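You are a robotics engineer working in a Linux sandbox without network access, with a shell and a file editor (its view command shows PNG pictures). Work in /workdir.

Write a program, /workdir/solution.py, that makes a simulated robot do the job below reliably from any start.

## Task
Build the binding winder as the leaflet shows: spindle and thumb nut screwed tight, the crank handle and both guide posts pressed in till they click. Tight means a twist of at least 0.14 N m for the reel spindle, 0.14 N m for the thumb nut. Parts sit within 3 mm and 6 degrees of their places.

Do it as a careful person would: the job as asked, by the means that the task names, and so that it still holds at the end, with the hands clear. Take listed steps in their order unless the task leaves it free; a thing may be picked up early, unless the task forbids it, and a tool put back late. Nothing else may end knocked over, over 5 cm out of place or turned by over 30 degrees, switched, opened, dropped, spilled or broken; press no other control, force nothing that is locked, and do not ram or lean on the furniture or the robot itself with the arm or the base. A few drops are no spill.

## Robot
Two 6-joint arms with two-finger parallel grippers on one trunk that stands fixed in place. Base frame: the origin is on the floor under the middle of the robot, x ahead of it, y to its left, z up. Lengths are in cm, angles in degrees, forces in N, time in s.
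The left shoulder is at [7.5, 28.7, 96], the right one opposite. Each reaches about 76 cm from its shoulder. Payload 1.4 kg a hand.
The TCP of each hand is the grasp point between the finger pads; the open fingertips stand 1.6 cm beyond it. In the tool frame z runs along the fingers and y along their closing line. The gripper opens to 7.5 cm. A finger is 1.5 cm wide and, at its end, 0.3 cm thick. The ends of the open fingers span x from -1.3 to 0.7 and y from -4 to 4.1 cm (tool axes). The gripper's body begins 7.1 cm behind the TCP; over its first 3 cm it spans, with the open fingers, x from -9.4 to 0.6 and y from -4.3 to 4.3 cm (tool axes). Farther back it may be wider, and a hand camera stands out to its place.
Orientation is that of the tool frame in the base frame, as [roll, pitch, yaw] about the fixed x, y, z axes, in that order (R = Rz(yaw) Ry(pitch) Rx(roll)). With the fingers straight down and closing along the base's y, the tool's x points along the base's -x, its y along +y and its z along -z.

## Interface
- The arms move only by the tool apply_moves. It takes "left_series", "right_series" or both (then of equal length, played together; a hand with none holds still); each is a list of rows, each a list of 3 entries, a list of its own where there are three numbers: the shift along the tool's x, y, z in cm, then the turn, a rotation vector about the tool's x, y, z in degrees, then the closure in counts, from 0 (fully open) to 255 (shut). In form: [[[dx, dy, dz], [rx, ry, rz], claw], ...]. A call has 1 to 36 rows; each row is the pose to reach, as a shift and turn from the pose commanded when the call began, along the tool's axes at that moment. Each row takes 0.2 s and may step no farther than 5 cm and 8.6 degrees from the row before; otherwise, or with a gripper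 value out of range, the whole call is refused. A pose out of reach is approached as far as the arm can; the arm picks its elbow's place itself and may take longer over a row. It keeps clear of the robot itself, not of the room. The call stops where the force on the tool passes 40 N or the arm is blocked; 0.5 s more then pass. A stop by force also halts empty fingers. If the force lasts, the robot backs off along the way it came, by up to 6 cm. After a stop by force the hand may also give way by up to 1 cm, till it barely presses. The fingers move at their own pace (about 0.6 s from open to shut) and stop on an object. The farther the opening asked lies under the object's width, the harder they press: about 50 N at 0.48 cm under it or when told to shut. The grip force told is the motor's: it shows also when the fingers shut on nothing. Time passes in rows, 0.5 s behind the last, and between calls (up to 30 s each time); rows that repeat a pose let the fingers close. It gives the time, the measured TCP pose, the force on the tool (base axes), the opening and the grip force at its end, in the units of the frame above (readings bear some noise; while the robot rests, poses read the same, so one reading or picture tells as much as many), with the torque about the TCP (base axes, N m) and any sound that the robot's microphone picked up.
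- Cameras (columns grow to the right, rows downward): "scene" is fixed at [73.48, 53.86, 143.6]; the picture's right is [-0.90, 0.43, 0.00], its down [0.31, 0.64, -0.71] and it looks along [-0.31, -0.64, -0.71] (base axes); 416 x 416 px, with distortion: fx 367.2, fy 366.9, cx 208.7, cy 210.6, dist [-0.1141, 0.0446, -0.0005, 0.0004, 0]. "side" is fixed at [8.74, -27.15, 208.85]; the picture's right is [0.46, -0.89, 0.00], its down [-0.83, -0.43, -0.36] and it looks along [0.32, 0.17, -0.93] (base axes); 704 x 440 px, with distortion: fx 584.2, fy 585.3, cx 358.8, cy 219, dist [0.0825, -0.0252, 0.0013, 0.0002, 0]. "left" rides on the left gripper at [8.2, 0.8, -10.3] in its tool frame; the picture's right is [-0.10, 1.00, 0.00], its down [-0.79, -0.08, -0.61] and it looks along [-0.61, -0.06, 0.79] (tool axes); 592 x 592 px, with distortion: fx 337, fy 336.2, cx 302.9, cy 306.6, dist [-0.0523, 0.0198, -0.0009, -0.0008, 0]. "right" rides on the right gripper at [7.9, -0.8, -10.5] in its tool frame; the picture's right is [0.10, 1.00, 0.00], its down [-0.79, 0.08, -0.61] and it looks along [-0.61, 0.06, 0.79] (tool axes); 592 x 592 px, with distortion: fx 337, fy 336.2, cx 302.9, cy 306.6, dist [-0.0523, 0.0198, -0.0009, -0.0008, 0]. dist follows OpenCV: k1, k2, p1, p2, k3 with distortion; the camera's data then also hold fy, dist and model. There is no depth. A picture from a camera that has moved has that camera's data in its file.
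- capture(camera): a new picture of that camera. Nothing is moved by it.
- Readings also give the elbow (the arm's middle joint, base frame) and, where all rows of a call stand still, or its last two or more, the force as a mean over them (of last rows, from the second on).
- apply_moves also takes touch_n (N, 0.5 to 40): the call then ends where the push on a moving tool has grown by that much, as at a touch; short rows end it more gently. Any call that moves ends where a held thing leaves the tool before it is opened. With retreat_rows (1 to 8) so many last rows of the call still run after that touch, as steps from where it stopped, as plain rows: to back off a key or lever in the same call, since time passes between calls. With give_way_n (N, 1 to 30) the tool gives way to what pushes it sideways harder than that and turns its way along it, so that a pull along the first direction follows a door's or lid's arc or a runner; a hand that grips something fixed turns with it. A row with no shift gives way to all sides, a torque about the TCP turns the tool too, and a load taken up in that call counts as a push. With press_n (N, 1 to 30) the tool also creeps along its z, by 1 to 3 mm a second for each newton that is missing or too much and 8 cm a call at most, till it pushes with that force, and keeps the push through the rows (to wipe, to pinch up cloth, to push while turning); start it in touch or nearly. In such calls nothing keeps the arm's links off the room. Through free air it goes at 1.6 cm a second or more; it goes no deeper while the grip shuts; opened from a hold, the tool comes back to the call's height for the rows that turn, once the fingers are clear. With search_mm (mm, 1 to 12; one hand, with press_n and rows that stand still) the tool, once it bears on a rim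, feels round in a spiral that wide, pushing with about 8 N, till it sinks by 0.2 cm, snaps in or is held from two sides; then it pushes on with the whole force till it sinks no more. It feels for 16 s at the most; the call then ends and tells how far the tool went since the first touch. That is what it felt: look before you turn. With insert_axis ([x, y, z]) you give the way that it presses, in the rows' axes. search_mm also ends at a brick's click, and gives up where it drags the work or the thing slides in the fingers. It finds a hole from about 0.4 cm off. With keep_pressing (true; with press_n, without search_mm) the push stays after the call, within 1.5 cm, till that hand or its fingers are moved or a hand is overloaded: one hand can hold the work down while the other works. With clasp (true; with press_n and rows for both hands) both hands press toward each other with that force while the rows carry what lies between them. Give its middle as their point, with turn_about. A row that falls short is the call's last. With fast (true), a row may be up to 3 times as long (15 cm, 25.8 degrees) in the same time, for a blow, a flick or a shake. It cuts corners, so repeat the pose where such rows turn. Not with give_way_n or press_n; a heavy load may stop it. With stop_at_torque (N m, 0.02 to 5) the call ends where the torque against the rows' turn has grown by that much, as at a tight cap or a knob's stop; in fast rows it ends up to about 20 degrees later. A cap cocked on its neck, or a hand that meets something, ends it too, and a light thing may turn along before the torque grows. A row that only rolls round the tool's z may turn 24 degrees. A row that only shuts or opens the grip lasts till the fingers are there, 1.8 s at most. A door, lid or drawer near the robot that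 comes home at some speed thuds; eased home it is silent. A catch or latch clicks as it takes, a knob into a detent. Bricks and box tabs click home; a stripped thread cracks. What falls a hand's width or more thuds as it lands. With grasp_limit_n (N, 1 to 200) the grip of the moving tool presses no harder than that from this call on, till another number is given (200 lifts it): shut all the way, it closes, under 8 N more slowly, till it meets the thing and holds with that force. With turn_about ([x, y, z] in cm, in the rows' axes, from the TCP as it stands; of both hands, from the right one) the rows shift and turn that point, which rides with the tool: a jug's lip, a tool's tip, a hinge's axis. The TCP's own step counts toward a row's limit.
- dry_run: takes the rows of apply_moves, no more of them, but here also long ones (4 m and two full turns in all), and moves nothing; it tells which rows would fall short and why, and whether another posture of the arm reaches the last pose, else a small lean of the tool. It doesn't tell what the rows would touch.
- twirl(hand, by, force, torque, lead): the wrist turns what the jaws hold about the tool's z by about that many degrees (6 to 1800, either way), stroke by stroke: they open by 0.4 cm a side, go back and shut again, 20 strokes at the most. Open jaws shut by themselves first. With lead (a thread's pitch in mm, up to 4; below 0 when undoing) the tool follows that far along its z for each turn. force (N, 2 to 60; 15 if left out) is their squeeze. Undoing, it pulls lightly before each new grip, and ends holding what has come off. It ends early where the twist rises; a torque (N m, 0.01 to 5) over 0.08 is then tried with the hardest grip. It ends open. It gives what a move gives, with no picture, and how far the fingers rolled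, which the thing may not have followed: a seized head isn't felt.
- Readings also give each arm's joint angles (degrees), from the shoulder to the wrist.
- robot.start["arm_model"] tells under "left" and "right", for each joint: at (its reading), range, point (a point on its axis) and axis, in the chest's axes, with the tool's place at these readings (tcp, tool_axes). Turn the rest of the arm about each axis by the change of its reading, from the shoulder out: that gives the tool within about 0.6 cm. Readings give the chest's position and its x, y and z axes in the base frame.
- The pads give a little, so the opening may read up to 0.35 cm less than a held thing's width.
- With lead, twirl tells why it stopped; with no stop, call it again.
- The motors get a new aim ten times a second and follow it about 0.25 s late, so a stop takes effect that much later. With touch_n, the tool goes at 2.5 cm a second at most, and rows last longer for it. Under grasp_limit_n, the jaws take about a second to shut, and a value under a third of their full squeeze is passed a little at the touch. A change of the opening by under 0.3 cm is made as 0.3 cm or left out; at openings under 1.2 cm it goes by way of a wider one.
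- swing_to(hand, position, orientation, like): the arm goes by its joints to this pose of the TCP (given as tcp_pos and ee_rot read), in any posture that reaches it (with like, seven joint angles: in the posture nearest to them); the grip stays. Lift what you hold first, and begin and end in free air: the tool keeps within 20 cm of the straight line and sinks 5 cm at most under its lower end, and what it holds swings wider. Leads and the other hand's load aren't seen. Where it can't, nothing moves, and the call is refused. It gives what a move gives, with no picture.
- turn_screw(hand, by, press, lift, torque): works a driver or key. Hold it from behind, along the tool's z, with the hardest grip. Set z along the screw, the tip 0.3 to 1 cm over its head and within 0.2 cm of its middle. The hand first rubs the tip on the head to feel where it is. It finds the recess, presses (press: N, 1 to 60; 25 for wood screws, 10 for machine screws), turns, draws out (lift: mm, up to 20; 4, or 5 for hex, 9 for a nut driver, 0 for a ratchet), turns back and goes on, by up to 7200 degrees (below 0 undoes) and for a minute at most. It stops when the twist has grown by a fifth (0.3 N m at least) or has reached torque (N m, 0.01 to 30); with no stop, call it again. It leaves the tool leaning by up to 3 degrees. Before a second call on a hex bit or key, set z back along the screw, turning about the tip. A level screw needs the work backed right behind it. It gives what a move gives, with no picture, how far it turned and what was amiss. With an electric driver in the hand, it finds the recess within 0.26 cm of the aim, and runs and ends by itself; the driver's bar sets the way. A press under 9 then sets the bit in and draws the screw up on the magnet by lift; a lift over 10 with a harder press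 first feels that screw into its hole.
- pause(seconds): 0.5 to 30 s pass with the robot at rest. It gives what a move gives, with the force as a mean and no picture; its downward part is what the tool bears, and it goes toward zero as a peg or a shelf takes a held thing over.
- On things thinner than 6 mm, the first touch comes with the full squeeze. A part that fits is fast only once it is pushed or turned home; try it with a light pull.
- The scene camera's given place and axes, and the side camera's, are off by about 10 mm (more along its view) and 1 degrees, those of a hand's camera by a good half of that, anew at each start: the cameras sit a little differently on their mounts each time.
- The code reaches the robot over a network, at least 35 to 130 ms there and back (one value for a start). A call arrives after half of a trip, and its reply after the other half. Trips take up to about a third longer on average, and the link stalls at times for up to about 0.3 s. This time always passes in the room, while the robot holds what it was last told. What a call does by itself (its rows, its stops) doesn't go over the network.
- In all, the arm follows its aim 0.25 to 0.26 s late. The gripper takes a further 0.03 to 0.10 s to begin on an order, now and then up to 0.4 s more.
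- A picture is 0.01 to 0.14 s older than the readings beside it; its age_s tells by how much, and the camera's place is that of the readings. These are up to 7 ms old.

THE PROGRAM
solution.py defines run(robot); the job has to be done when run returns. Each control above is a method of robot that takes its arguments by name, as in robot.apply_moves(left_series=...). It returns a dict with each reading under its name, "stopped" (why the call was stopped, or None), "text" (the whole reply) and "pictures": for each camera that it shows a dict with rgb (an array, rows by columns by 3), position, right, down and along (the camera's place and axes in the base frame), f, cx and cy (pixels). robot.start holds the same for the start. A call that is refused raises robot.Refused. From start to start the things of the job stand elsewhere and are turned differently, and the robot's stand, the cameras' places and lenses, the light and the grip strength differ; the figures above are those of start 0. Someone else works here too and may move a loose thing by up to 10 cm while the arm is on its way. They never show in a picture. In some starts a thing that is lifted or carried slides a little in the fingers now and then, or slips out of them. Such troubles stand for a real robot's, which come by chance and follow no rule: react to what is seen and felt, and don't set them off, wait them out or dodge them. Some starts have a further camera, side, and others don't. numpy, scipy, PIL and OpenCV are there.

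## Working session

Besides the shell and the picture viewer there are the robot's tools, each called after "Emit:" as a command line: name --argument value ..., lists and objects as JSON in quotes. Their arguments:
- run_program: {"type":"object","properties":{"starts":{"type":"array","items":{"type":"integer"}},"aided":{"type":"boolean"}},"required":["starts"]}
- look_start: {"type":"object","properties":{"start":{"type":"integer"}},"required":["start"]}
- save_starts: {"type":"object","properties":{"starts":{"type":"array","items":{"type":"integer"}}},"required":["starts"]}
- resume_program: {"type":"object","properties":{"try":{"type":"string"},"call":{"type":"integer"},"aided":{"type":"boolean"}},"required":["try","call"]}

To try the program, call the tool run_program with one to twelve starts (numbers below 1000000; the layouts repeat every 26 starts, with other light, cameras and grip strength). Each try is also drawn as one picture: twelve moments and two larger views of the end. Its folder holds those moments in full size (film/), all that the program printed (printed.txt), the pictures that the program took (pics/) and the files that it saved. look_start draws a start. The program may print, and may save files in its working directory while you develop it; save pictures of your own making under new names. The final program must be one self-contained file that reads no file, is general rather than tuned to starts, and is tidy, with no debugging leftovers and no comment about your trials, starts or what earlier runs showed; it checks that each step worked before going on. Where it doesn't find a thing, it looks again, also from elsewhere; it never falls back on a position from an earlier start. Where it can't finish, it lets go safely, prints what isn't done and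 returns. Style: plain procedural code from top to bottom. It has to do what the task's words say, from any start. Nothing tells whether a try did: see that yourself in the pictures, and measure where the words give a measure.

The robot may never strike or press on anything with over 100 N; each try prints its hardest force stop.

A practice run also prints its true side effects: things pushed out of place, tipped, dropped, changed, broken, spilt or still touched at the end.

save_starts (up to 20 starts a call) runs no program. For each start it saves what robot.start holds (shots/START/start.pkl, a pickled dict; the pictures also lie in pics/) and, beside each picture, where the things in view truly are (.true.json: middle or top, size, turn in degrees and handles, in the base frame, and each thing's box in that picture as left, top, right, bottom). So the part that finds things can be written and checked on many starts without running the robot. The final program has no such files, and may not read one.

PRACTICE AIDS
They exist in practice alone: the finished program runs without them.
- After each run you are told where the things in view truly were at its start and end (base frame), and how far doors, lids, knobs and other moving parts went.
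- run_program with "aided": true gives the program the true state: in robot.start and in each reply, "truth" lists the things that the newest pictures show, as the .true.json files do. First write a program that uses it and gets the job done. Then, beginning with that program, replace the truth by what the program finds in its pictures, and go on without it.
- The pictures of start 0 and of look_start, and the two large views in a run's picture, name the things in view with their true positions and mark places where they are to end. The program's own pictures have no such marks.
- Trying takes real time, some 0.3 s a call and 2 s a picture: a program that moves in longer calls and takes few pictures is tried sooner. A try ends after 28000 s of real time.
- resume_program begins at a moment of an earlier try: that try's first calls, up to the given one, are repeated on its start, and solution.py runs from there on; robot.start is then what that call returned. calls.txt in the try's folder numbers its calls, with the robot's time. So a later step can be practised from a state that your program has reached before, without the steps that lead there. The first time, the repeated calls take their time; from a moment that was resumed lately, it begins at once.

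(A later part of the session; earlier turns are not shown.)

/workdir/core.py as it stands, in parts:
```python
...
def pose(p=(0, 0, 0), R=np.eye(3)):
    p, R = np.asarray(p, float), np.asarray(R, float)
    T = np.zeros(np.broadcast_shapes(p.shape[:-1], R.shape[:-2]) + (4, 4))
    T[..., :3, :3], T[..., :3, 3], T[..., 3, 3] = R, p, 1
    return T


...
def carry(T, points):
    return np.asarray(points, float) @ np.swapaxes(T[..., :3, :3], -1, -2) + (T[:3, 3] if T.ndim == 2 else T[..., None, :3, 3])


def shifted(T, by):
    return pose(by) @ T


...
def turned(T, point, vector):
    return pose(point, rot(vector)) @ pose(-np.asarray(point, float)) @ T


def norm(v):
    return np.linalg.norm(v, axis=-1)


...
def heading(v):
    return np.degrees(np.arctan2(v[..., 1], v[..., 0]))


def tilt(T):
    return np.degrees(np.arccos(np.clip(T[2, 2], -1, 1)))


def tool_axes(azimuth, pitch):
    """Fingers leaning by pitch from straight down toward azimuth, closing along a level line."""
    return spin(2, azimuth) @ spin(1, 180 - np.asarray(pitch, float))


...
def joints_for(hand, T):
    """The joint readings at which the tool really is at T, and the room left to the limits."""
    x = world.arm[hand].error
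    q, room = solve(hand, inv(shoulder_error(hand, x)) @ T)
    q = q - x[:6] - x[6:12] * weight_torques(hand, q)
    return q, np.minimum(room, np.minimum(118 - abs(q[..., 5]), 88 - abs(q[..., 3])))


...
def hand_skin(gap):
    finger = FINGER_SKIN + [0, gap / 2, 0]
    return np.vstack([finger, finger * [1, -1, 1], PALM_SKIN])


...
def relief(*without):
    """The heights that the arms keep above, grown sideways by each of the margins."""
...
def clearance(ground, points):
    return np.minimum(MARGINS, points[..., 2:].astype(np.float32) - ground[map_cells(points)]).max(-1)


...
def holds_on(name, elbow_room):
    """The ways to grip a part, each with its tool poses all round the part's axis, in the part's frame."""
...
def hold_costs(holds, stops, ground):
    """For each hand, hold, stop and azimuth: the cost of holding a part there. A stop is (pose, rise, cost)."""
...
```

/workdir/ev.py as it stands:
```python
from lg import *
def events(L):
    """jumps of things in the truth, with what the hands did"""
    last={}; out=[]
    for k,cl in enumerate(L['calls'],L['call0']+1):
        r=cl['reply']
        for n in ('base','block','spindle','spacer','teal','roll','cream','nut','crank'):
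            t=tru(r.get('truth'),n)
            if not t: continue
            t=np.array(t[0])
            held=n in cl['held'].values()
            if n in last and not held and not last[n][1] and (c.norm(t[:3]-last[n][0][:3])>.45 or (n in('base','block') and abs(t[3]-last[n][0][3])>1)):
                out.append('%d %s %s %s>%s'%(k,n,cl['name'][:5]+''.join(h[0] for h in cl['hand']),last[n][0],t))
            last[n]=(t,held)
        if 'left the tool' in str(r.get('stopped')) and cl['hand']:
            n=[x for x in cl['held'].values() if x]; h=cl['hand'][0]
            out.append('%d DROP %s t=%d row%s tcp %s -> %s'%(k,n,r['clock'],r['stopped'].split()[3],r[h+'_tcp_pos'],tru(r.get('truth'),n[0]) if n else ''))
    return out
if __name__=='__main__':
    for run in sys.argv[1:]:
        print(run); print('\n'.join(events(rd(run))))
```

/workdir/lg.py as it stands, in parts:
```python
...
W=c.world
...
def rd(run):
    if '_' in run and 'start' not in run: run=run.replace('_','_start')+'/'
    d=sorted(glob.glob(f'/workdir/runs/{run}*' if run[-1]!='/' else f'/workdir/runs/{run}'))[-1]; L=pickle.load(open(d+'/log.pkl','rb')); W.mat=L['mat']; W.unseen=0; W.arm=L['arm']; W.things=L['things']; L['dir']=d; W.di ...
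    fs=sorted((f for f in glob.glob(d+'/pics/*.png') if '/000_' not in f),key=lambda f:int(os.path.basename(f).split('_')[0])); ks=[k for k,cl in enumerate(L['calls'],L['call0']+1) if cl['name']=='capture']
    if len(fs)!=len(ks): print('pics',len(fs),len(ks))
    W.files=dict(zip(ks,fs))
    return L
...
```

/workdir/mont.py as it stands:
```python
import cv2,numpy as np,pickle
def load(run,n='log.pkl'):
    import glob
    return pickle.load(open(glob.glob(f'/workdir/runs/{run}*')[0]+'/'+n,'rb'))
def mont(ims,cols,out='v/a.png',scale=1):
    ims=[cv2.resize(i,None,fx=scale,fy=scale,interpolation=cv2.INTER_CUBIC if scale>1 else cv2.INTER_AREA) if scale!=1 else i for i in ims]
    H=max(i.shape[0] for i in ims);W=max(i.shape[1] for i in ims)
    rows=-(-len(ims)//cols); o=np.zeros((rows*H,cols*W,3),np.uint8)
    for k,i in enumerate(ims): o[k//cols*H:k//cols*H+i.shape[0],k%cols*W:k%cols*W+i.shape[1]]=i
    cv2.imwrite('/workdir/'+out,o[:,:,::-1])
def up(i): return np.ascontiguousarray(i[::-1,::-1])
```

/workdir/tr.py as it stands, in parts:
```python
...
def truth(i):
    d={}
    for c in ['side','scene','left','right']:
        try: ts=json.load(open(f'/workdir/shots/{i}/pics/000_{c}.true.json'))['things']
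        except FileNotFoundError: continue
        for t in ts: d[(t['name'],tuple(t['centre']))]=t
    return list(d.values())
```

Emit:
run_program --starts '[40,41,42,44,45,46,47,48,49,50,51,55]' --aided true

```text
start 40: the program ran to its end; ended at 1551 s after 596 calls; force stops 0; side effects: none; picture: runs/035_start40/film.png
truly, at the start (base frame, cm): spacer ring middle [33.1, 10.2, 74.7], turned -15.0 degrees; teal reel flange middle [53.8, 16.0, 75.1], turned -156.0 degrees; pink binding roll middle [31.9, 18.1, 77.2], turned 148.0 degrees; cream reel flange middle [51.0, -42.1, 75.5], turned -26.0 degrees; reel spindle middle [37.8, -14.1, 75.5], turned -71.0 degrees; thumb nut middle [62.3, -15.8, 75.0], turned 76.0 degrees; crank handle middle [34.3, -23.4, 75.2], turned 26.0 degrees; guide post middle [38.2, -27.3, 80.3], turned -90.0 degrees; guide post middle [38.2, -31.5, 80.3], turned -90.0 degrees; post block middle [38.2, -31.5, 75.2], turned -90.0 degrees; blue class mat middle [48.2, -8.0, 74.1], turned -90.0 degrees; winder base middle [51.7, -8.0, 76.3], turned -90.0 degrees
truly, at the end (base frame, cm): spacer ring middle [51.5, -12.4, 79.5], turned -60.0 degrees; teal reel flange middle [51.5, -12.4, 80.7], turned 178.0 degrees; pink binding roll middle [51.4, -12.4, 83.2], turned 102.0 degrees; cream reel flange middle [51.4, -12.5, 86.5], turned -91.0 degrees; reel spindle middle [51.5, -12.4, 83.1], turned -167.0 degrees; thumb nut middle [51.5, -12.4, 88.6], turned 29.0 degrees; crank handle middle [51.3, -17.0, 88.5], turned -131.0 degrees; guide post middle [54.1, -2.0, 81.4], turned -61.0 degrees; guide post middle [49.2, 2.1, 81.4], turned -52.0 degrees; post block middle [38.5, -31.5, 75.2],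 turned -91.0 degrees
The winder is built.

start 41: the program ran to its end; ended at 1690 s after 575 calls; force stops 0; side effects: none; picture: runs/035_start41/film.png
truly, at the start (base frame, cm): spacer ring middle [38.2, 22.3, 74.7], turned -141.0 degrees; teal reel flange middle [62.2, 37.8, 75.1], turned -175.0 degrees; pink binding roll middle [63.7, 20.0, 77.2], turned 94.0 degrees; cream reel flange middle [51.6, -26.1, 75.5], turned -8.0 degrees; reel spindle middle [29.9, -13.9, 75.1], turned -176.0 degrees; thumb nut middle [40.8, 3.0, 75.0], turned 131.0 degrees; crank handle middle [62.3, -11.1, 75.1], turned -25.0 degrees; guide post middle [38.2, -12.3, 80.3], turned -90.0 degrees; guide post middle [38.2, -16.5, 80.3], turned -90.0 degrees; post block middle [38.2, -16.5, 75.2], turned -90.0 degrees; blue class mat middle [48.2, 7.0, 74.1], turned -90.0 degrees; winder base middle [51.7, 7.0, 76.3], turned -90.0 degrees
truly, at the end (base frame, cm): spacer ring middle [51.6, 2.6, 79.5], turned -161.0 degrees; teal reel flange middle [51.6, 2.6, 80.7], turned 139.0 degrees; pink binding roll middle [51.6, 2.6, 83.2], turned 67.0 degrees; cream reel flange middle [51.6, 2.5, 86.5], turned -92.0 degrees; reel spindle middle [51.6, 2.5, 83.1], turned -165.0 degrees; thumb nut middle [51.6, 2.5, 88.6], turned 127.0 degrees; crank handle middle [51.4, -2.0, 88.5], turned -138.0 degrees; guide post middle [54.2, 13.0, 81.4], turned -60.0 degrees; guide post middle [49.2, 17.1, 81.4], turned -57.0 degrees; post block middle [38.3, -16.5, 75.2], turned -90.0 degrees
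289 cream the cream slipped out of the fingers  
The winder is built.

start 42: the program ran to its end; ended at 1720 s after 631 calls; force stops 0; side effects: none; picture: runs/035_start42/film.png
truly, at the start (base frame, cm): spacer ring middle [48.5, 32.1, 74.7], turned -48.0 degrees; teal reel flange middle [65.1, 33.0, 75.1], turned -107.0 degrees; pink binding roll middle [37.6, 1.8, 77.2], turned -169.0 degrees; cream reel flange middle [59.1, -31.9, 75.5], turned 96.0 degrees; reel spindle middle [66.9, -18.2, 75.5], turned 19.0 degrees; thumb nut middle [36.4, -12.2, 75.0], turned 104.0 degrees; crank handle middle [37.0, -7.5, 75.1], turned 166.0 degrees; guide post middle [43.2, -17.3, 80.3], turned -90.0 degrees; guide post middle [43.2, -21.5, 80.3], turned -90.0 degrees; post block middle [43.2, -21.5, 75.2], turned -90.0 degrees; blue class mat middle [53.2, 2.0, 74.1], turned -90.0 degrees; winder base middle [56.7, 2.0, 76.3], turned -90.0 degrees
truly, at the end (base frame, cm): spacer ring middle [56.6, -2.5, 79.5], turned -113.0 degrees; teal reel flange middle [56.6, -2.5, 80.7], turned -151.0 degrees; pink binding roll middle [56.6, -2.4, 83.2], turned 176.0 degrees; cream reel flange middle [56.6, -2.5, 86.5], turned -90.0 degrees; reel spindle middle [56.6, -2.5, 83.1], turned 128.0 degrees; thumb nut middle [56.6, -2.5, 88.6], turned 126.0 degrees; crank handle middle [56.6, -7.0, 88.5], turned -169.0 degrees; guide post middle [59.2, 8.0, 81.4], turned -60.0 degrees; guide post middle [54.2, 12.0, 81.4], turned -60.0 degrees; post block middle [43.2, -21.5, 75.2], turned -90.0 degrees
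223 spacer the spacer is no longer where it was  
The winder is built.

start 44: the program ran to its end; ended at 1671 s after 591 calls; force stops 0; side effects: none; picture: runs/035_start44/film.png
truly, at the start (base frame, cm): spacer ring middle [46.3, 10.7, 74.7], turned -41.0 degrees; teal reel flange middle [68.3, 34.8, 75.1], turned 107.0 degrees; pink binding roll middle [52.2, 33.9, 77.2], turned 104.0 degrees; cream reel flange middle [64.1, -24.2, 75.5], turned -16.0 degrees; reel spindle middle [45.2, 3.9, 75.5], turned -132.0 degrees; thumb nut middle [46.7, -1.8, 75.0], turned 161.0 degrees; crank handle middle [42.5, -11.8, 75.1], turned -42.0 degrees; guide post middle [48.2, -12.3, 80.3], turned -90.0 degrees; guide post middle [48.2, -16.5, 80.3], turned -90.0 degrees; blue class mat middle [58.2, 7.0, 74.1], turned -90.0 degrees; winder base middle [61.7, 7.0, 76.3], turned -90.0 degrees; post block middle [48.2, -16.5, 75.2], turned -90.0 degrees
truly, at the end (base frame, cm): spacer ring middle [61.3, 2.0, 79.5], turned -44.0 degrees; teal reel flange middle [61.3, 2.1, 80.7], turned 39.0 degrees; pink binding roll middle [61.3, 2.1, 83.2], turned 69.0 degrees; cream reel flange middle [61.3, 2.1, 86.5], turned -94.0 degrees; reel spindle middle [61.3, 2.1, 83.1], turned 157.0 degrees; thumb nut middle [61.3, 2.1, 88.6], turned 166.0 degrees; crank handle middle [61.0, -2.4, 88.5], turned -149.0 degrees; guide post middle [64.1, 12.5, 81.4], turned -63.0 degrees; guide post middle [59.3, 16.7, 81.4], turned -51.0 degrees
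The winder is built.

start 45: the program ran to its end; ended at 1596 s after 558 calls; force stops 0; side effects: none; picture: runs/035_start45/film.png
truly, at the start (base frame, cm): spacer ring middle [29.2, -12.3, 74.7], turned 66.0 degrees; teal reel flange middle [54.9, 28.5, 75.1], turned -150.0 degrees; pink binding roll middle [49.4, 15.4, 77.2], turned 12.0 degrees; cream reel flange middle [49.8, -32.9, 75.5], turned -18.0 degrees; reel spindle middle [33.9, -2.9, 75.5], turned 128.0 degrees; thumb nut middle [31.5, 8.4, 75.0], turned -54.0 degrees; crank handle middle [27.8, -38.5, 75.1], turned -66.0 degrees; guide post middle [33.2, -22.3, 80.3], turned -90.0 degrees; guide post middle [33.2, -26.5, 80.3], turned -90.0 degrees; post block middle [33.2, -26.5, 75.2], turned -90.0 degrees; blue class mat middle [43.2, -3.0, 74.1], turned -90.0 degrees; winder base middle [46.7, -3.0, 76.3], turned -90.0 degrees
truly, at the end (base frame, cm): spacer ring middle [46.7, -7.5, 79.5], turned 90.0 degrees; teal reel flange middle [46.8, -7.5, 80.7], turned 164.0 degrees; pink binding roll middle [46.8, -7.5, 83.2], turned -17.0 degrees; cream reel flange middle [46.8, -7.5, 86.5], turned -91.0 degrees; reel spindle middle [46.8, -7.6, 83.1], turned 102.0 degrees; thumb nut middle [46.8, -7.6, 88.6], turned -84.0 degrees; crank handle middle [46.8, -12.0, 88.5], turned 163.0 degrees; guide post middle [49.3, 2.9, 81.4], turned -60.0 degrees; guide post middle [44.3, 6.9, 81.4], turned -61.0 degrees; post block middle [33.4, -26.5, 75.2], turned -91.0 degrees
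The winder is built.

start 46: the program ran to its end; ended at 1675 s after 609 calls; force stops 0; side effects: none; picture: runs/035_start46/film.png
truly, at the start (base frame, cm): spacer ring middle [45.5, 20.7, 74.7], turned -93.0 degrees; teal reel flange middle [56.1, 21.5, 75.1], turned -90.0 degrees; pink binding roll middle [35.8, 2.8, 77.2], turned -19.0 degrees; cream reel flange middle [50.5, -37.8, 75.5], turned -161.0 degrees; reel spindle middle [62.0, -31.6, 75.5], turned 112.0 degrees; thumb nut middle [44.1, -22.5, 75.0], turned 123.0 degrees; crank handle middle [32.8, -7.1, 75.1], turned 58.0 degrees; guide post middle [38.2, -22.3, 80.3], turned -90.0 degrees; guide post middle [38.2, -26.5, 80.3], turned -90.0 degrees; post block middle [38.2, -26.5, 75.2], turned -90.0 degrees; blue class mat middle [48.2, -3.0, 74.1], turned -90.0 degrees; winder base middle [51.7, -3.0, 76.3], turned -90.0 degrees
truly, at the end (base frame, cm): spacer ring middle [51.6, -7.5, 79.5], turned -108.0 degrees; teal reel flange middle [51.5, -7.5, 80.7], turned -127.0 degrees; pink binding roll middle [51.5, -7.5, 83.2], turned -43.0 degrees; cream reel flange middle [51.5, -7.6, 86.5], turned -91.0 degrees; reel spindle middle [51.5, -7.5, 83.1], turned 163.0 degrees; thumb nut middle [51.5, -7.5, 88.6], turned -44.0 degrees; crank handle middle [51.4, -12.1, 88.5], turned -151.0 degrees; guide post middle [49.3, 7.0, 81.4], turned -60.0 degrees; guide post middle [54.2, 2.9, 81.4], turned -71.0 degrees; post block middle [38.4, -26.5, 75.2], turned -90.0 degrees
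The winder is built.

start 47: the program ran to its end; ended at 1571 s after 568 calls; force stops 0; side effects: none; picture: runs/035_start47/film.png
truly, at the start (base frame, cm): spacer ring middle [39.3, 26.3, 74.7], turned 16.0 degrees; teal reel flange middle [63.0, 27.8, 75.1], turned 178.0 degrees; pink binding roll middle [32.9, -2.9, 77.2], turned -64.0 degrees; cream reel flange middle [48.0, -37.9, 75.5], turned -4.0 degrees; reel spindle middle [35.4, -16.2, 75.5], turned 45.0 degrees; thumb nut middle [55.0, -19.8, 75.0], turned 51.0 degrees; crank handle middle [31.5, -35.1, 75.1], turned 106.0 degrees; guide post middle [38.2, -22.3, 80.3], turned -90.0 degrees; guide post middle [38.2, -26.5, 80.3], turned -90.0 degrees; blue class mat middle [48.2, -3.0, 74.1], turned -90.0 degrees; winder base middle [51.7, -3.0, 76.3], turned -90.0 degrees; post block middle [38.2, -26.5, 75.2], turned -90.0 degrees
truly, at the end (base frame, cm): spacer ring middle [51.5, -7.5, 79.5], turned 25.0 degrees; teal reel flange middle [51.5, -7.5, 80.7], turned 135.0 degrees; pink binding roll middle [51.5, -7.4, 83.2], turned -87.0 degrees; cream reel flange middle [51.5, -7.4, 86.5], turned -92.0 degrees; reel spindle middle [51.5, -7.5, 83.1], turned 129.0 degrees; thumb nut middle [51.5, -7.5, 88.6], turned 42.0 degrees; crank handle middle [51.4, -11.9, 88.5], turned -154.0 degrees; guide post middle [54.1, 3.0, 81.4], turned -61.0 degrees; guide post middle [49.2, 7.1, 81.4], turned -50.0 degrees; post block middle [38.3, -26.3, 75.2], turned -90.0 degrees
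The winder is built.

start 48: the program ran to its end; ended at 1588 s after 576 calls; force stops 0; side effects: none; picture: runs/035_start48/film.png
truly, at the start (base frame, cm): spacer ring middle [36.2, -10.4, 74.7], turned 131.0 degrees; teal reel flange middle [64.2, 19.5, 75.1], turned -90.0 degrees; pink binding roll middle [41.1, 9.1, 77.2], turned 15.0 degrees; cream reel flange middle [56.2, -33.5, 75.5], turned -90.0 degrees; reel spindle middle [43.0, -16.2, 75.5], turned -116.0 degrees; thumb nut middle [69.4, -27.3, 75.0], turned -25.0 degrees; crank handle middle [52.0, -24.0, 75.1], turned -100.0 degrees; guide post middle [43.2, -22.3, 80.3], turned -90.0 degrees; guide post middle [43.2, -26.5, 80.3], turned -90.0 degrees; blue class mat middle [53.2, -3.0, 74.1], turned -90.0 degrees; winder base middle [56.7, -3.0, 76.3], turned -90.0 degrees; post block middle [43.2, -26.5, 75.2], turned -90.0 degrees
truly, at the end (base frame, cm): spacer ring middle [56.8, -7.5, 79.5], turned 152.0 degrees; teal reel flange middle [56.8, -7.5, 80.7], turned -121.0 degrees; pink binding roll middle [56.8, -7.5, 83.2], turned -16.0 degrees; cream reel flange middle [56.8, -7.5, 86.5], turned -90.0 degrees; reel spindle middle [56.7, -7.5, 83.1], turned 104.0 degrees; thumb nut middle [56.7, -7.5, 88.6], turned -6.0 degrees; crank handle middle [56.8, -12.0, 88.5], turned -162.0 degrees; guide post middle [59.2, 3.0, 81.4], turned -60.0 degrees; guide post middle [54.3, 7.0, 81.4], turned -50.0 degrees; post block middle [43.2, -26.5, 75.2], turned -90.0 degrees
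The winder is built.

start 49: the program ran to its end; ended at 1564 s after 579 calls; force stops 0; side effects: none; picture: runs/035_start49/film.png
truly, at the start (base frame, cm): spacer ring middle [59.9, 24.6, 74.7], turned 160.0 degrees; teal reel flange middle [60.4, 35.8, 75.1], turned -83.0 degrees; pink binding roll middle [39.5, 6.3, 77.2], turned 166.0 degrees; cream reel flange middle [51.2, -23.5, 75.5], turned -90.0 degrees; reel spindle middle [40.8, -31.6, 75.3], turned 159.0 degrees; thumb nut middle [56.2, -9.8, 75.0], turned 124.0 degrees; crank handle middle [43.1, -10.1, 75.1], turned -132.0 degrees; guide post middle [38.2, -12.3, 80.3], turned -90.0 degrees; guide post middle [38.2, -16.5, 80.3], turned -90.0 degrees; post block middle [38.2, -16.5, 75.2], turned -90.0 degrees; blue class mat middle [48.2, 7.0, 74.1], turned -90.0 degrees; winder base middle [51.7, 7.0, 76.3], turned -90.0 degrees
truly, at the end (base frame, cm): spacer ring middle [51.6, 2.4, 79.5], turned 130.0 degrees; teal reel flange middle [51.6, 2.5, 80.7], turned -123.0 degrees; pink binding roll middle [51.6, 2.5, 83.2], turned 165.0 degrees; cream reel flange middle [51.6, 2.5, 86.5], turned -92.0 degrees; thumb nut middle [51.6, 2.5, 88.6], turned 89.0 degrees; crank handle middle [51.4, -2.0, 88.5], turned -161.0 degrees; guide post middle [54.1, 12.9, 81.4], turned -60.0 degrees; guide post middle [49.1, 17.0, 81.4], turned -59.0 degrees; post block middle [38.2, -16.5, 75.2], turned -90.0 degrees
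The winder is built.

start 50: the program ran to its end; ended at 1689 s after 594 calls; force stops 0; side effects: none; picture: runs/035_start50/film.png
truly, at the start (base frame, cm): spacer ring middle [41.6, 27.1, 74.7], turned 90.0 degrees; teal reel flange middle [68.8, 38.5, 75.1], turned 45.0 degrees; pink binding roll middle [50.6, 36.7, 77.2], turned 47.0 degrees; cream reel flange middle [61.2, -23.5, 75.5], turned -90.0 degrees; reel spindle middle [44.1, 8.2, 75.5], turned 132.0 degrees; thumb nut middle [42.7, -1.6, 75.0], turned -2.0 degrees; crank handle middle [68.6, -8.3, 75.1], turned 85.0 degrees; guide post middle [48.2, -12.3, 80.3], turned -90.0 degrees; guide post middle [48.2, -16.5, 80.3], turned -90.0 degrees; blue class mat middle [58.2, 7.0, 74.1], turned -90.0 degrees; post block middle [48.2, -16.5, 75.2], turned -90.0 degrees; winder base middle [61.7, 7.0, 76.3], turned -90.0 degrees
truly, at the end (base frame, cm): spacer ring middle [61.3, 2.4, 79.5], turned 88.0 degrees; teal reel flange middle [61.3, 2.5, 80.7], turned -17.0 degrees; pink binding roll middle [61.3, 2.5, 83.2], turned 6.0 degrees; cream reel flange middle [61.3, 2.4, 86.5], turned -91.0 degrees; reel spindle middle [61.3, 2.5, 83.1], turned 121.0 degrees; thumb nut middle [61.3, 2.5, 88.6], turned 11.0 degrees; crank handle middle [68.6, -8.3, 75.1], turned 85.0 degrees; guide post middle [48.2, -12.3, 80.3], turned -90.0 degrees; guide post middle [48.2, -16.5, 80.3], turned -90.0 degrees
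498 crank no grip reaches both the crank and its place  
512 crank no grip reaches both the crank and its place  
526 crank no grip reaches both the crank and its place  
540 crank no grip reaches both the crank and its place  
554 crank no grip reaches both the crank and its place  
568 crank no grip reaches both the crank and its place  
Not done: crank, post1, post2 (no grip reaches both the crank and its place)

start 51: the program ran to its end; ended at 2049 s after 748 calls; force stops 0; side effects: none; picture: runs/035_start51/film.png
truly, at the start (base frame, cm): spacer ring middle [53.0, 29.7, 74.7], turned -105.0 degrees; teal reel flange middle [64.2, 29.5, 75.1], turned -90.0 degrees; pink binding roll middle [44.7, 13.3, 77.2], turned 5.0 degrees; cream reel flange middle [54.3, -25.8, 75.5], turned 176.0 degrees; reel spindle middle [68.0, -16.3, 75.4], turned -45.0 degrees; thumb nut middle [42.8, 7.0, 75.0], turned -63.0 degrees; crank handle middle [42.6, -33.7, 74.9], turned -174.0 degrees; guide post middle [43.2, -12.3, 80.3], turned -90.0 degrees; guide post middle [43.2, -16.5, 80.3], turned -90.0 degrees; blue class mat middle [53.2, 7.0, 74.1], turned -90.0 degrees; winder base middle [56.7, 7.0, 76.3], turned -90.0 degrees; post block middle [43.2, -16.5, 75.2], turned -90.0 degrees
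truly, at the end (base frame, cm): spacer ring middle [54.7, 3.3, 79.5], turned -123.0 degrees; teal reel flange middle [54.8, 3.3, 80.7], turned -127.0 degrees; pink binding roll middle [54.7, 3.3, 83.2], turned -14.0 degrees; cream reel flange middle [54.7, 3.3, 86.5], turned -101.0 degrees; reel spindle middle [54.7, 3.3, 83.1], turned -159.0 degrees; thumb nut middle [54.7, 3.3, 88.6], turned -70.0 degrees; crank handle middle [53.9, -1.1, 88.5], turned 119.0 degrees; guide post middle [55.0, 18.0, 81.4], turned -48.0 degrees; guide post middle [59.2, 13.1, 81.4], turned -41.0 degrees
The winder is built.

start 55: the program ran to its end; ended at 1713 s after 600 calls; force stops 0; side effects: none; picture: runs/035_start55/film.png
truly, at the start (base frame, cm): spacer ring middle [35.5, 32.1, 74.7], turned 69.0 degrees; teal reel flange middle [56.4, 33.4, 75.1], turned -95.0 degrees; pink binding roll middle [44.4, 6.1, 77.2], turned 74.0 degrees; cream reel flange middle [56.2, -23.5, 75.5], turned -90.0 degrees; reel spindle middle [68.0, -5.4, 75.5], turned -21.0 degrees; thumb nut middle [37.8, -27.3, 75.0], turned -121.0 degrees; crank handle middle [33.3, -11.8, 74.8], turned -140.0 degrees; guide post middle [43.2, -12.3, 80.3], turned -90.0 degrees; guide post middle [43.2, -16.5, 80.3], turned -90.0 degrees; blue class mat middle [53.2, 7.0, 74.1], turned -90.0 degrees; post block middle [43.2, -16.5, 75.2], turned -90.0 degrees; winder base middle [56.7, 7.0, 76.3], turned -90.0 degrees
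truly, at the end (base frame, cm): spacer ring middle [56.5, 2.5, 79.5], turned -21.0 degrees; teal reel flange middle [56.5, 2.5, 80.7], turned -140.0 degrees; pink binding roll middle [56.5, 2.5, 83.2], turned 72.0 degrees; cream reel flange middle [56.5, 2.5, 86.5], turned -91.0 degrees; reel spindle middle [56.5, 2.5, 83.1], turned 161.0 degrees; thumb nut middle [56.5, 2.5, 88.6], turned -87.0 degrees; crank handle middle [56.4, -2.0, 88.5], turned -154.0 degrees; guide post middle [59.1, 13.0, 81.4], turned -60.0 degrees; guide post middle [54.2, 17.0, 81.4], turned -50.0 degrees
284 cream the cream slipped out of the fingers  
The winder is built.
```

```bash
cd /workdir; python3 lg.py 035_50 t 1 600 +plan,confirm,find_in,TROUBLE,down | grep -v "base\|block" | cut -c1-130 | head -50; python3 lg.py 029_24 t 1 700 +plan,confirm,find_in,TROUBLE,down | grep crank
```

```text
48 find_in teal .77
48 find_in cream .78
48 find_in roll .96
48 find_in spacer .95
48 find_in nut .86
48 find_in spindle .53
48 find_in crank .82
52 confirm spindle .47 [.43 -.65 1.08 .02 -.1 -.09] T(44.1 8.2 75.5 132 98)
52 find_in spindle .46 T(44.1 8.2 75.5 132 98)
52 plan spindle left 75.00 4.00 2.80 True 1.35
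195 confirm spacer .94 [-. -.01 -. -.03 -. .01] T(41.6 27.1 74.7 90 0)
195 plan spacer left 52.50 .97 5.60 True 1.04
238 confirm teal .75 [.02 -.04 . -.04 -.02 .01] T(68.8 38.5 75.1 45 0)
238 plan teal left 50.00 1.30 4.70 True .51
269 confirm roll .96 [.01 -.03 .01 -.04 -.01 .01] T(50.6 36.7 77.2 47 0)
269 plan roll left 50.00 3.60 7.20 True .36
296 confirm cream .73 [-. .02 .24 .03 . -.04] T(61.2 -23.5 75.5 -90 0)
296 plan cream right 52.50 2.13 4.40 True .44
335 confirm nut .83 [. -. . .03 .02 .] T(42.7 -1.6 75.0 -2 0)
335 plan nut left 47.50 1.13 4.55 True .33
498 confirm crank .70 [-.51 -.49 3.51 . -.09 -.08] T(68.6 -8.3 75.1 85 84)
498 TROUBLE crank no grip reaches both the crank and its place T(68.6 -8.3 75.1 85 84)
512 confirm crank .77 [.16 .25 -4.05 .09 .11 .03] T(68.6 -8.3 75.1 85 84)
512 TROUBLE crank no grip reaches both the crank and its place T(68.6 -8.3 75.1 85 84)
526 confirm crank .80 [.21 -.28 .12 .01 -.01 -.02] T(68.6 -8.3 75.1 85 84)
526 TROUBLE crank no grip reaches both the crank and its place T(68.6 -8.3 75.1 85 84)
540 confirm crank .78 [-.43 .25 .67 -.01 -.02 -.] T(68.6 -8.3 75.1 85 84)
540 TROUBLE crank no grip reaches both the crank and its place T(68.6 -8.3 75.1 85 84)
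554 confirm crank .77 [.74 -.38 .48 -.01 -.02 .01] T(68.6 -8.3 75.1 85 84)
554 TROUBLE crank no grip reaches both the crank and its place T(68.6 -8.3 75.1 85 84)
568 confirm crank .82 [-.48 .19 -.79 . .03 -.] T(68.6 -8.3 75.1 85 84)
568 TROUBLE crank no grip reaches both the crank and its place T(68.6 -8.3 75.1 85 84)
582 confirm crank .78 [-.44 .25 -.27 .02 .01 -.01] T(68.6 -8.3 75.1 85 84)
582 TROUBLE crank no grip reaches both the crank and its place T(68.6 -8.3 75.1 85 84)
44 find_in crank .83
490 confirm crank .72 [.08 -.48 -.53 .06 .02 -.06] T(68.7 -8.3 75.2 86 84)
490 plan crank right 130.00 2.40 4.40 False 22.34
501 down crank .30 [-.09 -.57 -.1 .17 -.08 .34] T(48.3 -27.0 75.4 148 82)
507 confirm crank .18 [.95 -17.28 -174.53 4.25 .04 -.01] T(48.2 -26.0 75.2 98 84)
507 find_in crank .79 T(48.2 -26.0 75.2 98 84)
507 plan crank right 105.00 2.40 3.40 False 11.20
517 down crank .30 [.04 .06 -.38 .02 . .13] T(43.8 -27.0 75.2 89 81)
523 confirm crank .75 [.01 .54 -1.3 .06 .01 .01] T(43.8 -27.0 75.1 89 84)
523 plan crank right 80.00 2.40 3.40 True .83
```

```bash
cd /workdir && python3 ev.py 035_51 | cut -c1-200; python3 lg.py 035_51 t 1 800 +strokes,TROUBLE,STOP,DONE | cut -c1-120; cat t30.py
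```

```text
035_51
190 base applyl [ 55.4   6.6  76.3 -98.    0. ]>[  55.6    7.6   76.5 -101.     1. ]
190 spindle applyl [  54.8    2.1   83.1 -111.     0. ]>[  54.8    3.1   83.2 -147.     1. ]
190 roll applyl [44.7 13.3 77.2  5.   0. ]>[45.2 13.4 77.2  3.   0. ]
667 crank applyr [ 53.1  -0.9  88.5 109.    0. ]>[ 53.9  -1.1  88.5 119.    0. ]
105 strokes spindle left 55.00 1.20 120.00 -2215.00 T(56.7 2.5 83.8 -155 0)
173 STOP left ["row 1 (row 1: the arm can't take that pose from this posture; short by .0 cm and 3.0 degrees)"] 2.78
178 STOP left ["row 1 (row 1: the arm can't take that pose from this posture; short by .0 cm and 3.0 degrees)"] 2.78
196 strokes spindle right 55.00 3.60 20.00 -18 T(54.8 3.3 83.1 -147 0)
214 DONE spindle T(54.8 3.3 83.1 -152 0)
246 DONE spacer T(54.8 3.2 79.5 -116 0)
278 DONE teal T(54.8 3.3 80.7 -121 0)
315 DONE roll T(54.7 3.2 83.2 -7 0)
346 strokes cream left 37.50 2.80 50.00 49.58 T(54.7 3.2 86.5 -151 0)
358 DONE cream T(54.7 3.2 86.5 -101 0)
389 strokes nut left 57.50 2.95 120.00 -2215.00 T(54.7 3.3 89.4 -69 0)
480 strokes nut left 37.50 2.95 20.00 -18 T(54.7 3.3 88.6 -66 0)
500 DONE nut T(54.7 3.3 88.6 -70 0)
659 strokes crank right 40.00 1.80 20.00 10.06 T(53.1 -0.9 88.5 109 0)
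673 DONE crank T(53.9 -1.1 88.5 119 0)
706 DONE post1 T(43.2 -12.2 80.3 -90 0) T(59.2 13.1 81.4 -41 0)
742 DONE post2 T(55.0 18.0 81.4 -48 0) T(59.2 13.1 81.4 -41 0)
from lg import *
for run in sys.argv[1:]:
    L=rd(run); o=[]; axis=None
    for e in L['log']:
        w=e['text'].split()
        if w[0]=='strokes' and w[1]=='spindle' and axis is None: h=w[2]; axis=e['things']['spindle'][:3,3]; t0=np.array(tru(e['truth'],'spindle')[0][:2])
        if w[0]=='stroke' and w[1]=='spindle':
            W.arm=e['arm']; cl=L['calls'][e['call']-2]['reply']; a=W.arm[h]
            end=c.carry(c.tool(h),c.PAD)-axis; q=c.read_joints(cl,h)
            st=c.carry(c.true_tool(h,q,0*a.side,a.error),c.PAD)-axis
            o.append(np.r_[st,end,np.array(tru(e['truth'],'spindle')[0][:2])-t0])
    o=np.array(o); print(run,h,len(o),'start',o[:12,:3].mean(0),'end',o[:12,3:6].mean(0),'diff',(o[:12,3:5]-o[:12,:2]).mean(0),'creep/stroke',o[min(11,len(o)-1),6:]/12,'total',o[-1,6:])
```

```bash
cd /workdir && python3 lg.py 035_50 p 498 2 0 560; cat > t37.py <<'EOF'
from lg import *
import time
L=rd('035_50')
for call in (48,498,526):
    e=[e for e in L['log'] if e['call']==call][-1]
    W.arm=e['arm']; W.things=dict(e['things']); W.arms_apart=5.8
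    T=W.things['crank']; print(T[:3,3],T[:3,2],W.things['base'][:3,3],c.heading(W.things['base'][:3,0]))
    ground=c.relief('crank')
    for er,aims in [(.8,[(0,0)]),(.4,[(0,0),(0,.33)])]+[(1.3,[(s,.33)]) for s in (-60,-40,-20,20,40,60)]:
        holds=c.holds_on('crank',er); pivot=c.carry(T,2.4*c.UP)
        starts=[(c.shifted(c.turned(T,pivot,s*c.UP),h*c.UP),3,0) for s,h in aims]
        t=c.hold_costs(holds,starts,ground); print(er,aims,t.min((1,2,3)),end=' ')
        P=np.array([S[0]@h.poses for S in starts for h in holds]).reshape(-1,4,4); P=P[(abs(P[:,2,1])<.3)&(P[:,2,2]<0)]
        q,room=c.joints_for('right',P); print('room',room.max().round(1))
EOF
python3 t37.py
```

```text
Traceback (most recent call last):
  File "/workdir/t37.py", line 7, in <module>
    T=W.things['crank']; print(T[:3,3],T[:3,2],W.things['base'][:3,3],c.heading(W.things['base'][:3,0]))
      ~~~~~~~~^^^^^^^^^
KeyError: 'crank'
```

View /workdir/v/a.png

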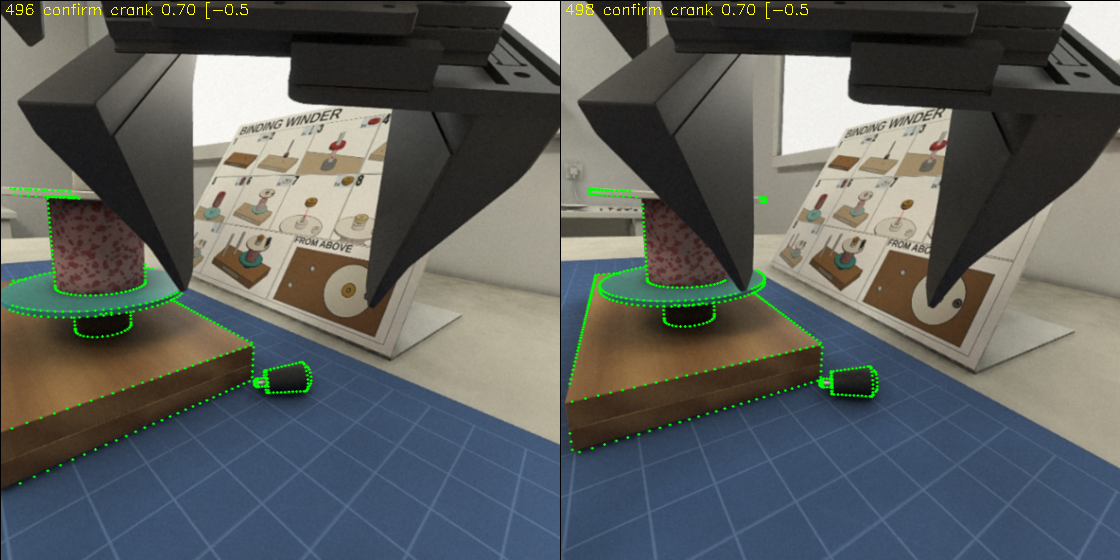

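```bash
cd /workdir && sed -i 's/for call in (48,498,526)/for call in (52,498,526)/' t37.py && python3 t37.py
```

```text
[66.43 -7.81 75.  ] [ 0.83 -0.54  0.08] [61.05  6.53 74.38] -90.04389987664435
0.8 [(0, 0)] [inf inf] room 28.9
0.4 [(0, 0), (0, 0.33)] [inf inf] room 28.9
1.3 [(-60, 0.33)] [inf inf] room 38.5
1.3 [(-40, 0.33)] [inf inf] room 43.6
1.3 [(-20, 0.33)] [inf inf] room 41.9
1.3 [(20, 0.33)] [inf inf] room 32.0
1.3 [(40, 0.33)] [inf inf] room 40.4
1.3 [(60, 0.33)] [inf inf] room 41.0
[66.43 -7.89 74.92] [ 0.87 -0.49  0.09] [60.74  6.45 74.38] -91.47567153250444
0.8 [(0, 0)] [inf inf] room 25.2
0.4 [(0, 0), (0, 0.33)] [inf inf] room 25.2
1.3 [(-60, 0.33)] [inf inf] room 37.3
1.3 [(-40, 0.33)] [inf inf] room 43.1
1.3 [(-20, 0.33)] [inf inf] room 39.6
1.3 [(20, 0.33)] [inf inf] room 34.0
1.3 [(40, 0.33)] [inf inf] room 40.4
1.3 [(60, 0.33)] [inf inf] room 40.8
[66.53 -7.79 74.93] [ 0.83 -0.55  0.09] [60.72  6.45 74.39] -91.42930352941973
0.8 [(0, 0)] [inf inf] room 29.6
0.4 [(0, 0), (0, 0.33)] [inf inf] room 29.6
1.3 [(-60, 0.33)] [inf inf] room 37.4
1.3 [(-40, 0.33)] [inf inf] room 42.5
1.3 [(-20, 0.33)] [inf inf] room 41.3
1.3 [(20, 0.33)] [inf inf] room 31.3
1.3 [(40, 0.33)] [inf inf] room 39.9
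1.3 [(60, 0.33)] [inf inf] room 40.5
```

```bash
cd /workdir && cat > t38.py <<'EOF'
from lg import *
L=rd('035_50')
for call in (52,498):
    e=[e for e in L['log'] if e['call']==call][-1]
    W.arm=e['arm']; W.things=dict(e['things']); W.arms_apart=5.8
    T=W.things['crank']; ground=c.relief('crank'); hand='right'
    for along in (2.4,2.9):
      for er in (.4,.8,1.3):
        best=[]
        for skew in range(-60,61,10):
          for high in (0,.33):
            piv=c.carry(T,along*c.UP); S=c.shifted(c.turned(T,piv,skew*c.UP),high*c.UP)
            A,P=np.meshgrid(np.arange(-180,180,5.),np.arange(-150,151,2.5)); A=A.ravel();P=P.ravel()
            poses=S@c.pose(along*c.UP,c.tool_axes(A,P))@c.pose(-c.PAD)
            k=(poses[:,2,2]<-.2)&(abs(poses[:,2,1])<.6); poses=poses[k]
            q,room=c.joints_for(hand,poses); k=room>.5; poses=poses[k]; room=room[k]
            if not len(poses): continue
            pts=c.hand_skin(1.8+2*er); cl=c.clearance(ground,c.carry(poses,pts)); 
            comfort = np.clip(.25 + .15 * (c.norm(pts[:, [0, 2]] - [0, 1.5]) - .6), .25, 1.5)
            ease=(cl/comfort).min(-1); i=ease.argmax()
            best.append((ease[i],skew,high,cl[i].min(),room[i],180-c.tilt(poses[i]),c.heading(poses[i,:3,2]),poses[i,2,1],*pts[(cl[i]/comfort).argmin()]))
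        print(call,along,er); print(np.array(sorted(best)[::-1][:3]))
EOF
python3 t38.py
```

```text
52 2.4 0.4
[[ 1.06 60.    0.33  0.41  0.65 39.52 25.26 -0.02 -0.2   2.38 -0.57]
 [ 0.97 50.    0.33  0.34  1.07 39.66 21.68  0.07  0.6   2.2  -0.8 ]
 [ 0.53 40.    0.33  0.25  1.11 39.66 11.68  0.07 -0.2   2.38 -0.57]]
52 2.4 0.8
[[ 0.6  60.    0.33  0.15 20.05 52.57 34.31  0.15  0.55 -2.    1.55]
 [ 0.53 50.    0.33  0.15  1.18 40.35 27.96  0.15 -0.2   2.78 -0.57]
 [ 0.33 40.    0.33  0.15  3.06 40.35 17.96  0.15 -0.2   2.78 -0.57]]
52 2.4 1.3
[[  0.    60.     0.33   0.     3.93  42.15  31.3    0.07  -1.24   2.79   0.83]
 [  0.    10.     0.33   0.     3.26  45.23 -13.68   0.15   0.6    3.1   -0.8 ]
 [ -0.49  30.     0.33  -0.12   1.99  39.24  15.34   0.24   0.55  -2.5    1.55]]
52 2.9 0.4
[[ 1.5  60.    0.33  0.38  2.28 42.15 31.3   0.07 -5.1   1.3  -6.2 ]
 [ 1.06 50.    0.33  0.38  4.33 42.15 21.3   0.07 -0.2   2.38 -0.57]
 [ 0.97 40.    0.33  0.25  1.48 40.35 17.96  0.15  0.6   2.2  -0.8 ]]
52 2.9 0.8
[[ 1.06 60.    0.33  0.44  3.85 42.02 25.39 -0.02 -0.2   2.78 -0.57]
 [ 0.76 50.    0.33  0.19 21.99 52.57 24.31  0.15  0.55 -2.    1.55]
 [ 0.53 40.    0.33  0.19  1.48 40.35 17.96  0.15 -0.2   2.78 -0.57]]
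52 2.9 1.3
[[  0.53  60.     0.33   0.25   2.28  42.15  31.3    0.07  -0.2    3.28  -0.57]
 [  0.07  10.     0.33   0.04   1.94  45.23 -13.68   0.15   0.65   2.2   -1.43]
 [  0.    60.     0.     0.     3.89  42.02  25.39  -0.02  -0.2    3.28  -0.57]]
498 2.4 0.4
[[ 1.06 60.    0.33  0.35  0.82 40.22 28.59 -0.02 -0.2   2.38 -0.57]
 [ 0.67 50.    0.33  0.17 22.95 53.23 27.62  0.15  0.55 -1.6   1.55]
 [ 0.53 40.    0.33  0.16  3.17 40.99 21.13  0.15 -0.2   2.38 -0.57]]
498 2.4 0.8
[[ 0.53 60.    0.33  0.25  3.38 42.82 34.57  0.06 -0.2   2.78 -0.57]
 [ 0.18 50.    0.33  0.09  0.69 40.99 31.13  0.15 -0.2   2.78 -0.57]
 [ 0.09 60.    0.    0.02 26.15 55.21 29.28 -0.02  0.55  2.    1.55]]
498 2.4 1.3
[[ 0.   10.    0.33  0.    1.99 43.43 -9.7   0.15  0.8   4.4  -8.8 ]
 [-0.41 20.    0.33 -0.21  2.07 40.99  1.13  0.15  0.6   3.1  -0.8 ]
 [-0.67 30.    0.33 -0.17  1.95 39.84 18.39  0.23  0.55 -2.5   1.55]]
498 2.9 0.4
[[  1.29  60.     0.33   0.34  14.84  50.29  33.68   0.06   8.6   -2.1  -10.66]
 [  1.06  50.     0.33   0.34   4.31  42.82  24.57   0.06  -0.2    2.38  -0.57]
 [  0.84  40.     0.33   0.21  19.2   50.78  18.22   0.15   0.55  -1.6    1.55]]
498 2.9 0.8
[[ 1.06 60.    0.33  0.31  1.61 42.82 34.57  0.06 -0.2   2.78 -0.57]
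 [ 0.53 50.    0.33  0.25  4.31 42.82 24.57  0.06 -0.2   2.78 -0.57]
 [ 0.48 40.    0.33  0.15  1.45 40.99 21.13  0.15  0.6   2.6  -0.8 ]]
498 2.9 1.3
[[ 0.29 50.    0.33  0.07  3.73 43.43 30.3   0.15  0.55 -2.5   1.55]
 [ 0.1  20.    0.33  0.06  4.58 43.43  0.3   0.15  0.65  2.2  -1.43]
 [ 0.   60.    0.33  0.    3.79 42.71 28.73 -0.02 -0.2   3.28 -0.57]]
```

```bash
cd /workdir && cat t14.py; cat tr.py | head -40; ls shots | tr '\n' ' '
```

```text
from lg import *
import t8,time
def real(run):
    f='v/things_%s.pkl'%run
    L=rd(run); e=[e for e in L['log'] if e['text']=='survey'][0]; V=at(e)
    if os.path.exists(f): W.things=pickle.load(open(f,'rb'))
    else:
        W.things={}
        for n in ("base", "block", "post1", "post2", "teal", "cream", "roll", "spacer", "nut", "spindle", "crank"): c.find_in(n,V)
        pickle.dump(W.things,open(f,'wb'))
    W.arms_apart=4.5
if __name__=='__main__':
  for r in sys.argv[1:]:
    real(r); t=time.time(); print(r,'az %d %d'%tuple(c.heading(W.things[n][:3,2]) for n in('spindle','crank')),' '.join(t8.show(n) for n in c.STEPS),'%.0fs'%(time.time()-t),flush=True)
import json,glob
def truth(i):
    d={}
    for c in ['side','scene','left','right']:
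        try: ts=json.load(open(f'/workdir/shots/{i}/pics/000_{c}.true.json'))['things']
        except FileNotFoundError: continue
        for t in ts: d[(t['name'],tuple(t['centre']))]=t
    return list(d.values())
0 1 10 11 12 13 14 15 16 17 18 19 2 20 21 22 23 24 25 3 4 5 6 7 8 9 
```

```bash
cd /workdir && cat t8.py | head -50; python3 - <<'EOF'
from tr import *
import numpy as np
for i in range(26):
    t={x['name']:x for x in truth(i)}
    b=np.array(t['winder base']['centre'][:2]) if 'winder base' in t else np.array(t['post block']['centre'][:2])+[13.5,23.5]
    print(i,b,*['%s(%.0f %.0f z%.1f y%d t%d)'%(n[:6],*(np.array(t[n]['centre'][:2])-b),t[n]['centre'][2],t[n]['yaw'],t[n]['tilt']) for n in('reel spindle','thumb nut','crank handle') if n in t])
EOF
```

```text
from dbg import *
import sys,time,types
W=c.world; c.note=lambda *a,**k:None
def setup(i,seed=0):
    st=pickle.load(open(f'shots/{i}/start.pkl','rb'))
    c.wake(types.SimpleNamespace(start=st))
    for h in c.HANDS: W.arm[h].q=c.parking(h); W.arm[h].aim=c.parking(h)
    t=truth(i); W.things=things_from(t); W.unseen=0
    b=[x for x in t if 'block' in x['name']][0]['centre']; W.mat=np.array(b[:2])+[10,23.5]
    W.things['base']=c.pose([*(W.mat+[3.5,0]),74.3],c.spin(2,-90))
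    for n in list(W.things):
        if n not in('post1','post2'): W.things[n][2,3]=74.3
    rng=np.random.default_rng(i+100*seed)
    for n,key in(('spindle','spindle'),('crank','crank')):
        if n not in W.things: continue
        ctr=np.array([x for x in t if key in x['name']][0]['centre'])
        del W.things[n]; g=c.relief()
        for k in range(400):
            T=c.lying(n,rng.uniform(0,360)); m=c.middle_of(n,T); T=c.shifted(T,[*(ctr-m)[:2],0])
            P=c.carry(T,c.form_of(n).skin); cells=np.rint((P[:,:2]-c.MAP_CORNER)/c.MAP_STEP).astype(int)
            if (g[cells[:,0],cells[:,1],2 if k<200 else 1]<74.31).all(): break
        W.things[n]=T
def take(n,p,stops):
    a=W.arm[p.hand]; a.held,a.hold,a.grip=n,p.hold,c.inv(p.pick); r=c.plan_place(p.hand,stops); a.held=None
    if r is None: return '!'
    W.things[n]=r[0]; return '%s%s%d'%(p.hand[0],'' if p.hold.across else 'E',p.hold.pitch)+('t' if p.hold.opening-p.hold.width<1 else '')
def show(n):
    s=''
    if n in("spindle","teal","cream"):
        for m in list(c.STEPS)[list(c.STEPS).index(n)+1:]:
            p=m in W.things and c.plan_ahead(m)
            if p: s+='{%s %s %.0f} '%(m,take(m,p,p.stops),p.cost)
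    s+=n[:3]+':'
    if n in W.things:
      for k in range(4):
        p=c.plan_move(n,c.goals_for(n))
        if not np.isfinite(p.cost): s+='FAIL'; break
        s+=take(n,p,p.stops)+('(%.0f)'%p.cost if p.final else '>')
        if p.final: break
    else: s+='?'
    W.things[n]=c.seat_of(n)
    if n in('spindle','nut'):
        try:
            p=c.plan_strokes(n,2000,False); q=c.plan_strokes(n,28,True); s+='[%s%d %d|%s%d w%.0f %d]'%(p.hand[0],p.hold.pitch,p.by,q.hand[0],q.hold.pitch,q.hold.width,q.by)
        except c.Trouble: s+='[FAIL]'
    return s
if __name__=='__main__':
  for i in map(int,sys.argv[2:]):
    t=time.time(); setup(i,int(sys.argv[1]))
    print(i,' '.join(show(n) for n in c.STEPS),'%.0fs'%(time.time()-t),flush=True)
0 [56.7 -3. ] reel s(12 -11 z75.5 y94 t98) thumb (-8 -18 z75.0 y-66 t0) crank (2 -22 z75.1 y-58 t84)
1 [51.7  2. ] reel s(14 -0 z75.3 y22 t99) thumb (4 -17 z75.0 y-11 t0) crank (-21 -34 z75.1 y-88 t84)
2 [61.7  7. ] reel s(-20 -26 z75.5 y-65 t98) thumb (10 -18 z75.0 y-109 t0) crank (-14 -33 z75.1 y162 t84)
3 [56.7  7. ] reel s(11 -12 z75.5 y-21 t98) thumb (-19 -34 z75.0 y-121 t0) crank (-23 -19 z74.8 y-140 t73)
4 [46.7 -3. ] reel s(-7 -20 z75.5 y-42 t98) thumb (-15 6 z75.0 y-172 t0) crank (-12 -1 z75.1 y-147 t84)
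5 [46.7 -3. ] reel s(10 -23 z75.5 y-58 t98) thumb (-22 -16 z75.0 y-108 t0) crank (12 -16 z75.1 y-49 t84)
6 [51.7  7. ] reel s(10 -25 z75.5 y43 t98) thumb (11 -5 z75.0 y-118 t0) crank (-17 -28 z75.7 y-153 t113)
7 [56.7  7. ] reel s(-13 -6 z75.5 y169 t98) thumb (4 -18 z75.0 y24 t0) crank (-20 -34 z75.1 y165 t84)
8 [56.7  2. ] reel s(-5 -19 z75.5 y17 t98) thumb (10 -10 z75.0 y93 t0) crank (-8 -28 z75.1 y153 t84)
9 [66.7  7. ] reel s(-18 3 z75.5 y166 t98) thumb (-20 -20 z75.0 y-160 t0) crank (-20 -28 z75.2 y21 t84)
10 [61.7 -3. ] reel s(11 -25 z75.4 y-53 t98) thumb (-11 -37 z75.0 y147 t0) crank (-18 -14 z75.1 y180 t84)
11 [51.7 -8. ] reel s(-15 8 z75.5 y-165 t98) thumb (-11 -10 z75.0 y80 t0) crank (-8 -18 z75.1 y-161 t84)
12 [46.7 -3. ] reel s(13 -1 z75.5 y-5 t98) thumb (-20 -17 z75.0 y-50 t0) crank (-11 -40 z74.8 y-45 t84)
13 [46.7 12. ] reel s(12 -29 z75.4 y42 t98) thumb (-12 -38 z75.0 y45 t0) crank (-16 -32 z75.1 y-20 t84)
14 [51.7 -8. ] reel s(-14 -6 z75.5 y-71 t98) thumb (11 -8 z75.0 y76 t0) crank (-17 -15 z75.2 y26 t84)
15 [51.7  7. ] reel s(-22 -21 z75.1 y-176 t102) thumb (-11 -4 z75.0 y131 t0) crank (11 -18 z75.1 y-25 t84)
16 [56.7  2. ] reel s(10 -20 z75.5 y19 t98) thumb (-20 -14 z75.0 y104 t0) crank (-20 -10 z75.1 y166 t84)
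17 [46.7  7. ] reel s(-16 -34 z75.5 y64 t98) thumb (10 -31 z75.0 y-25 t0) crank (-13 -16 z75.8 y71 t115)
18 [61.7  7. ] reel s(-16 -3 z75.5 y-132 t98) thumb (-15 -9 z75.0 y161 t0) crank (-19 -19 z75.1 y-42 t84)
19 [46.7 -3. ] reel s(-13 0 z75.5 y128 t98) thumb (-15 11 z75.0 y-54 t0) crank (-19 -36 z75.1 y-66 t84)
20 [51.7 -3. ] reel s(10 -29 z75.5 y112 t98) thumb (-8 -20 z75.0 y123 t0) crank (-19 -4 z75.1 y58 t84)
21 [51.7 -3. ] reel s(-16 -13 z75.5 y45 t98) thumb (3 -17 z75.0 y51 t0) crank (-20 -32 z75.1 y106 t84)
22 [56.7 -3. ] reel s(-14 -13 z75.5 y-116 t98) thumb (13 -24 z75.0 y-25 t0) crank (-5 -21 z75.1 y-101 t84)
23 [51.7  7. ] reel s(-11 -39 z75.3 y159 t95) thumb (4 -17 z75.0 y124 t0) crank (-9 -17 z75.1 y-132 t84)
24 [61.7  7. ] reel s(-18 1 z75.5 y132 t98) thumb (-19 -9 z75.0 y-2 t0) crank (7 -15 z75.1 y85 t84)
25 [56.7  7. ] reel s(11 -23 z75.4 y-45 t98) thumb (-14 0 z75.0 y-63 t0) crank (-14 -41 z74.9 y-174 t84)
```

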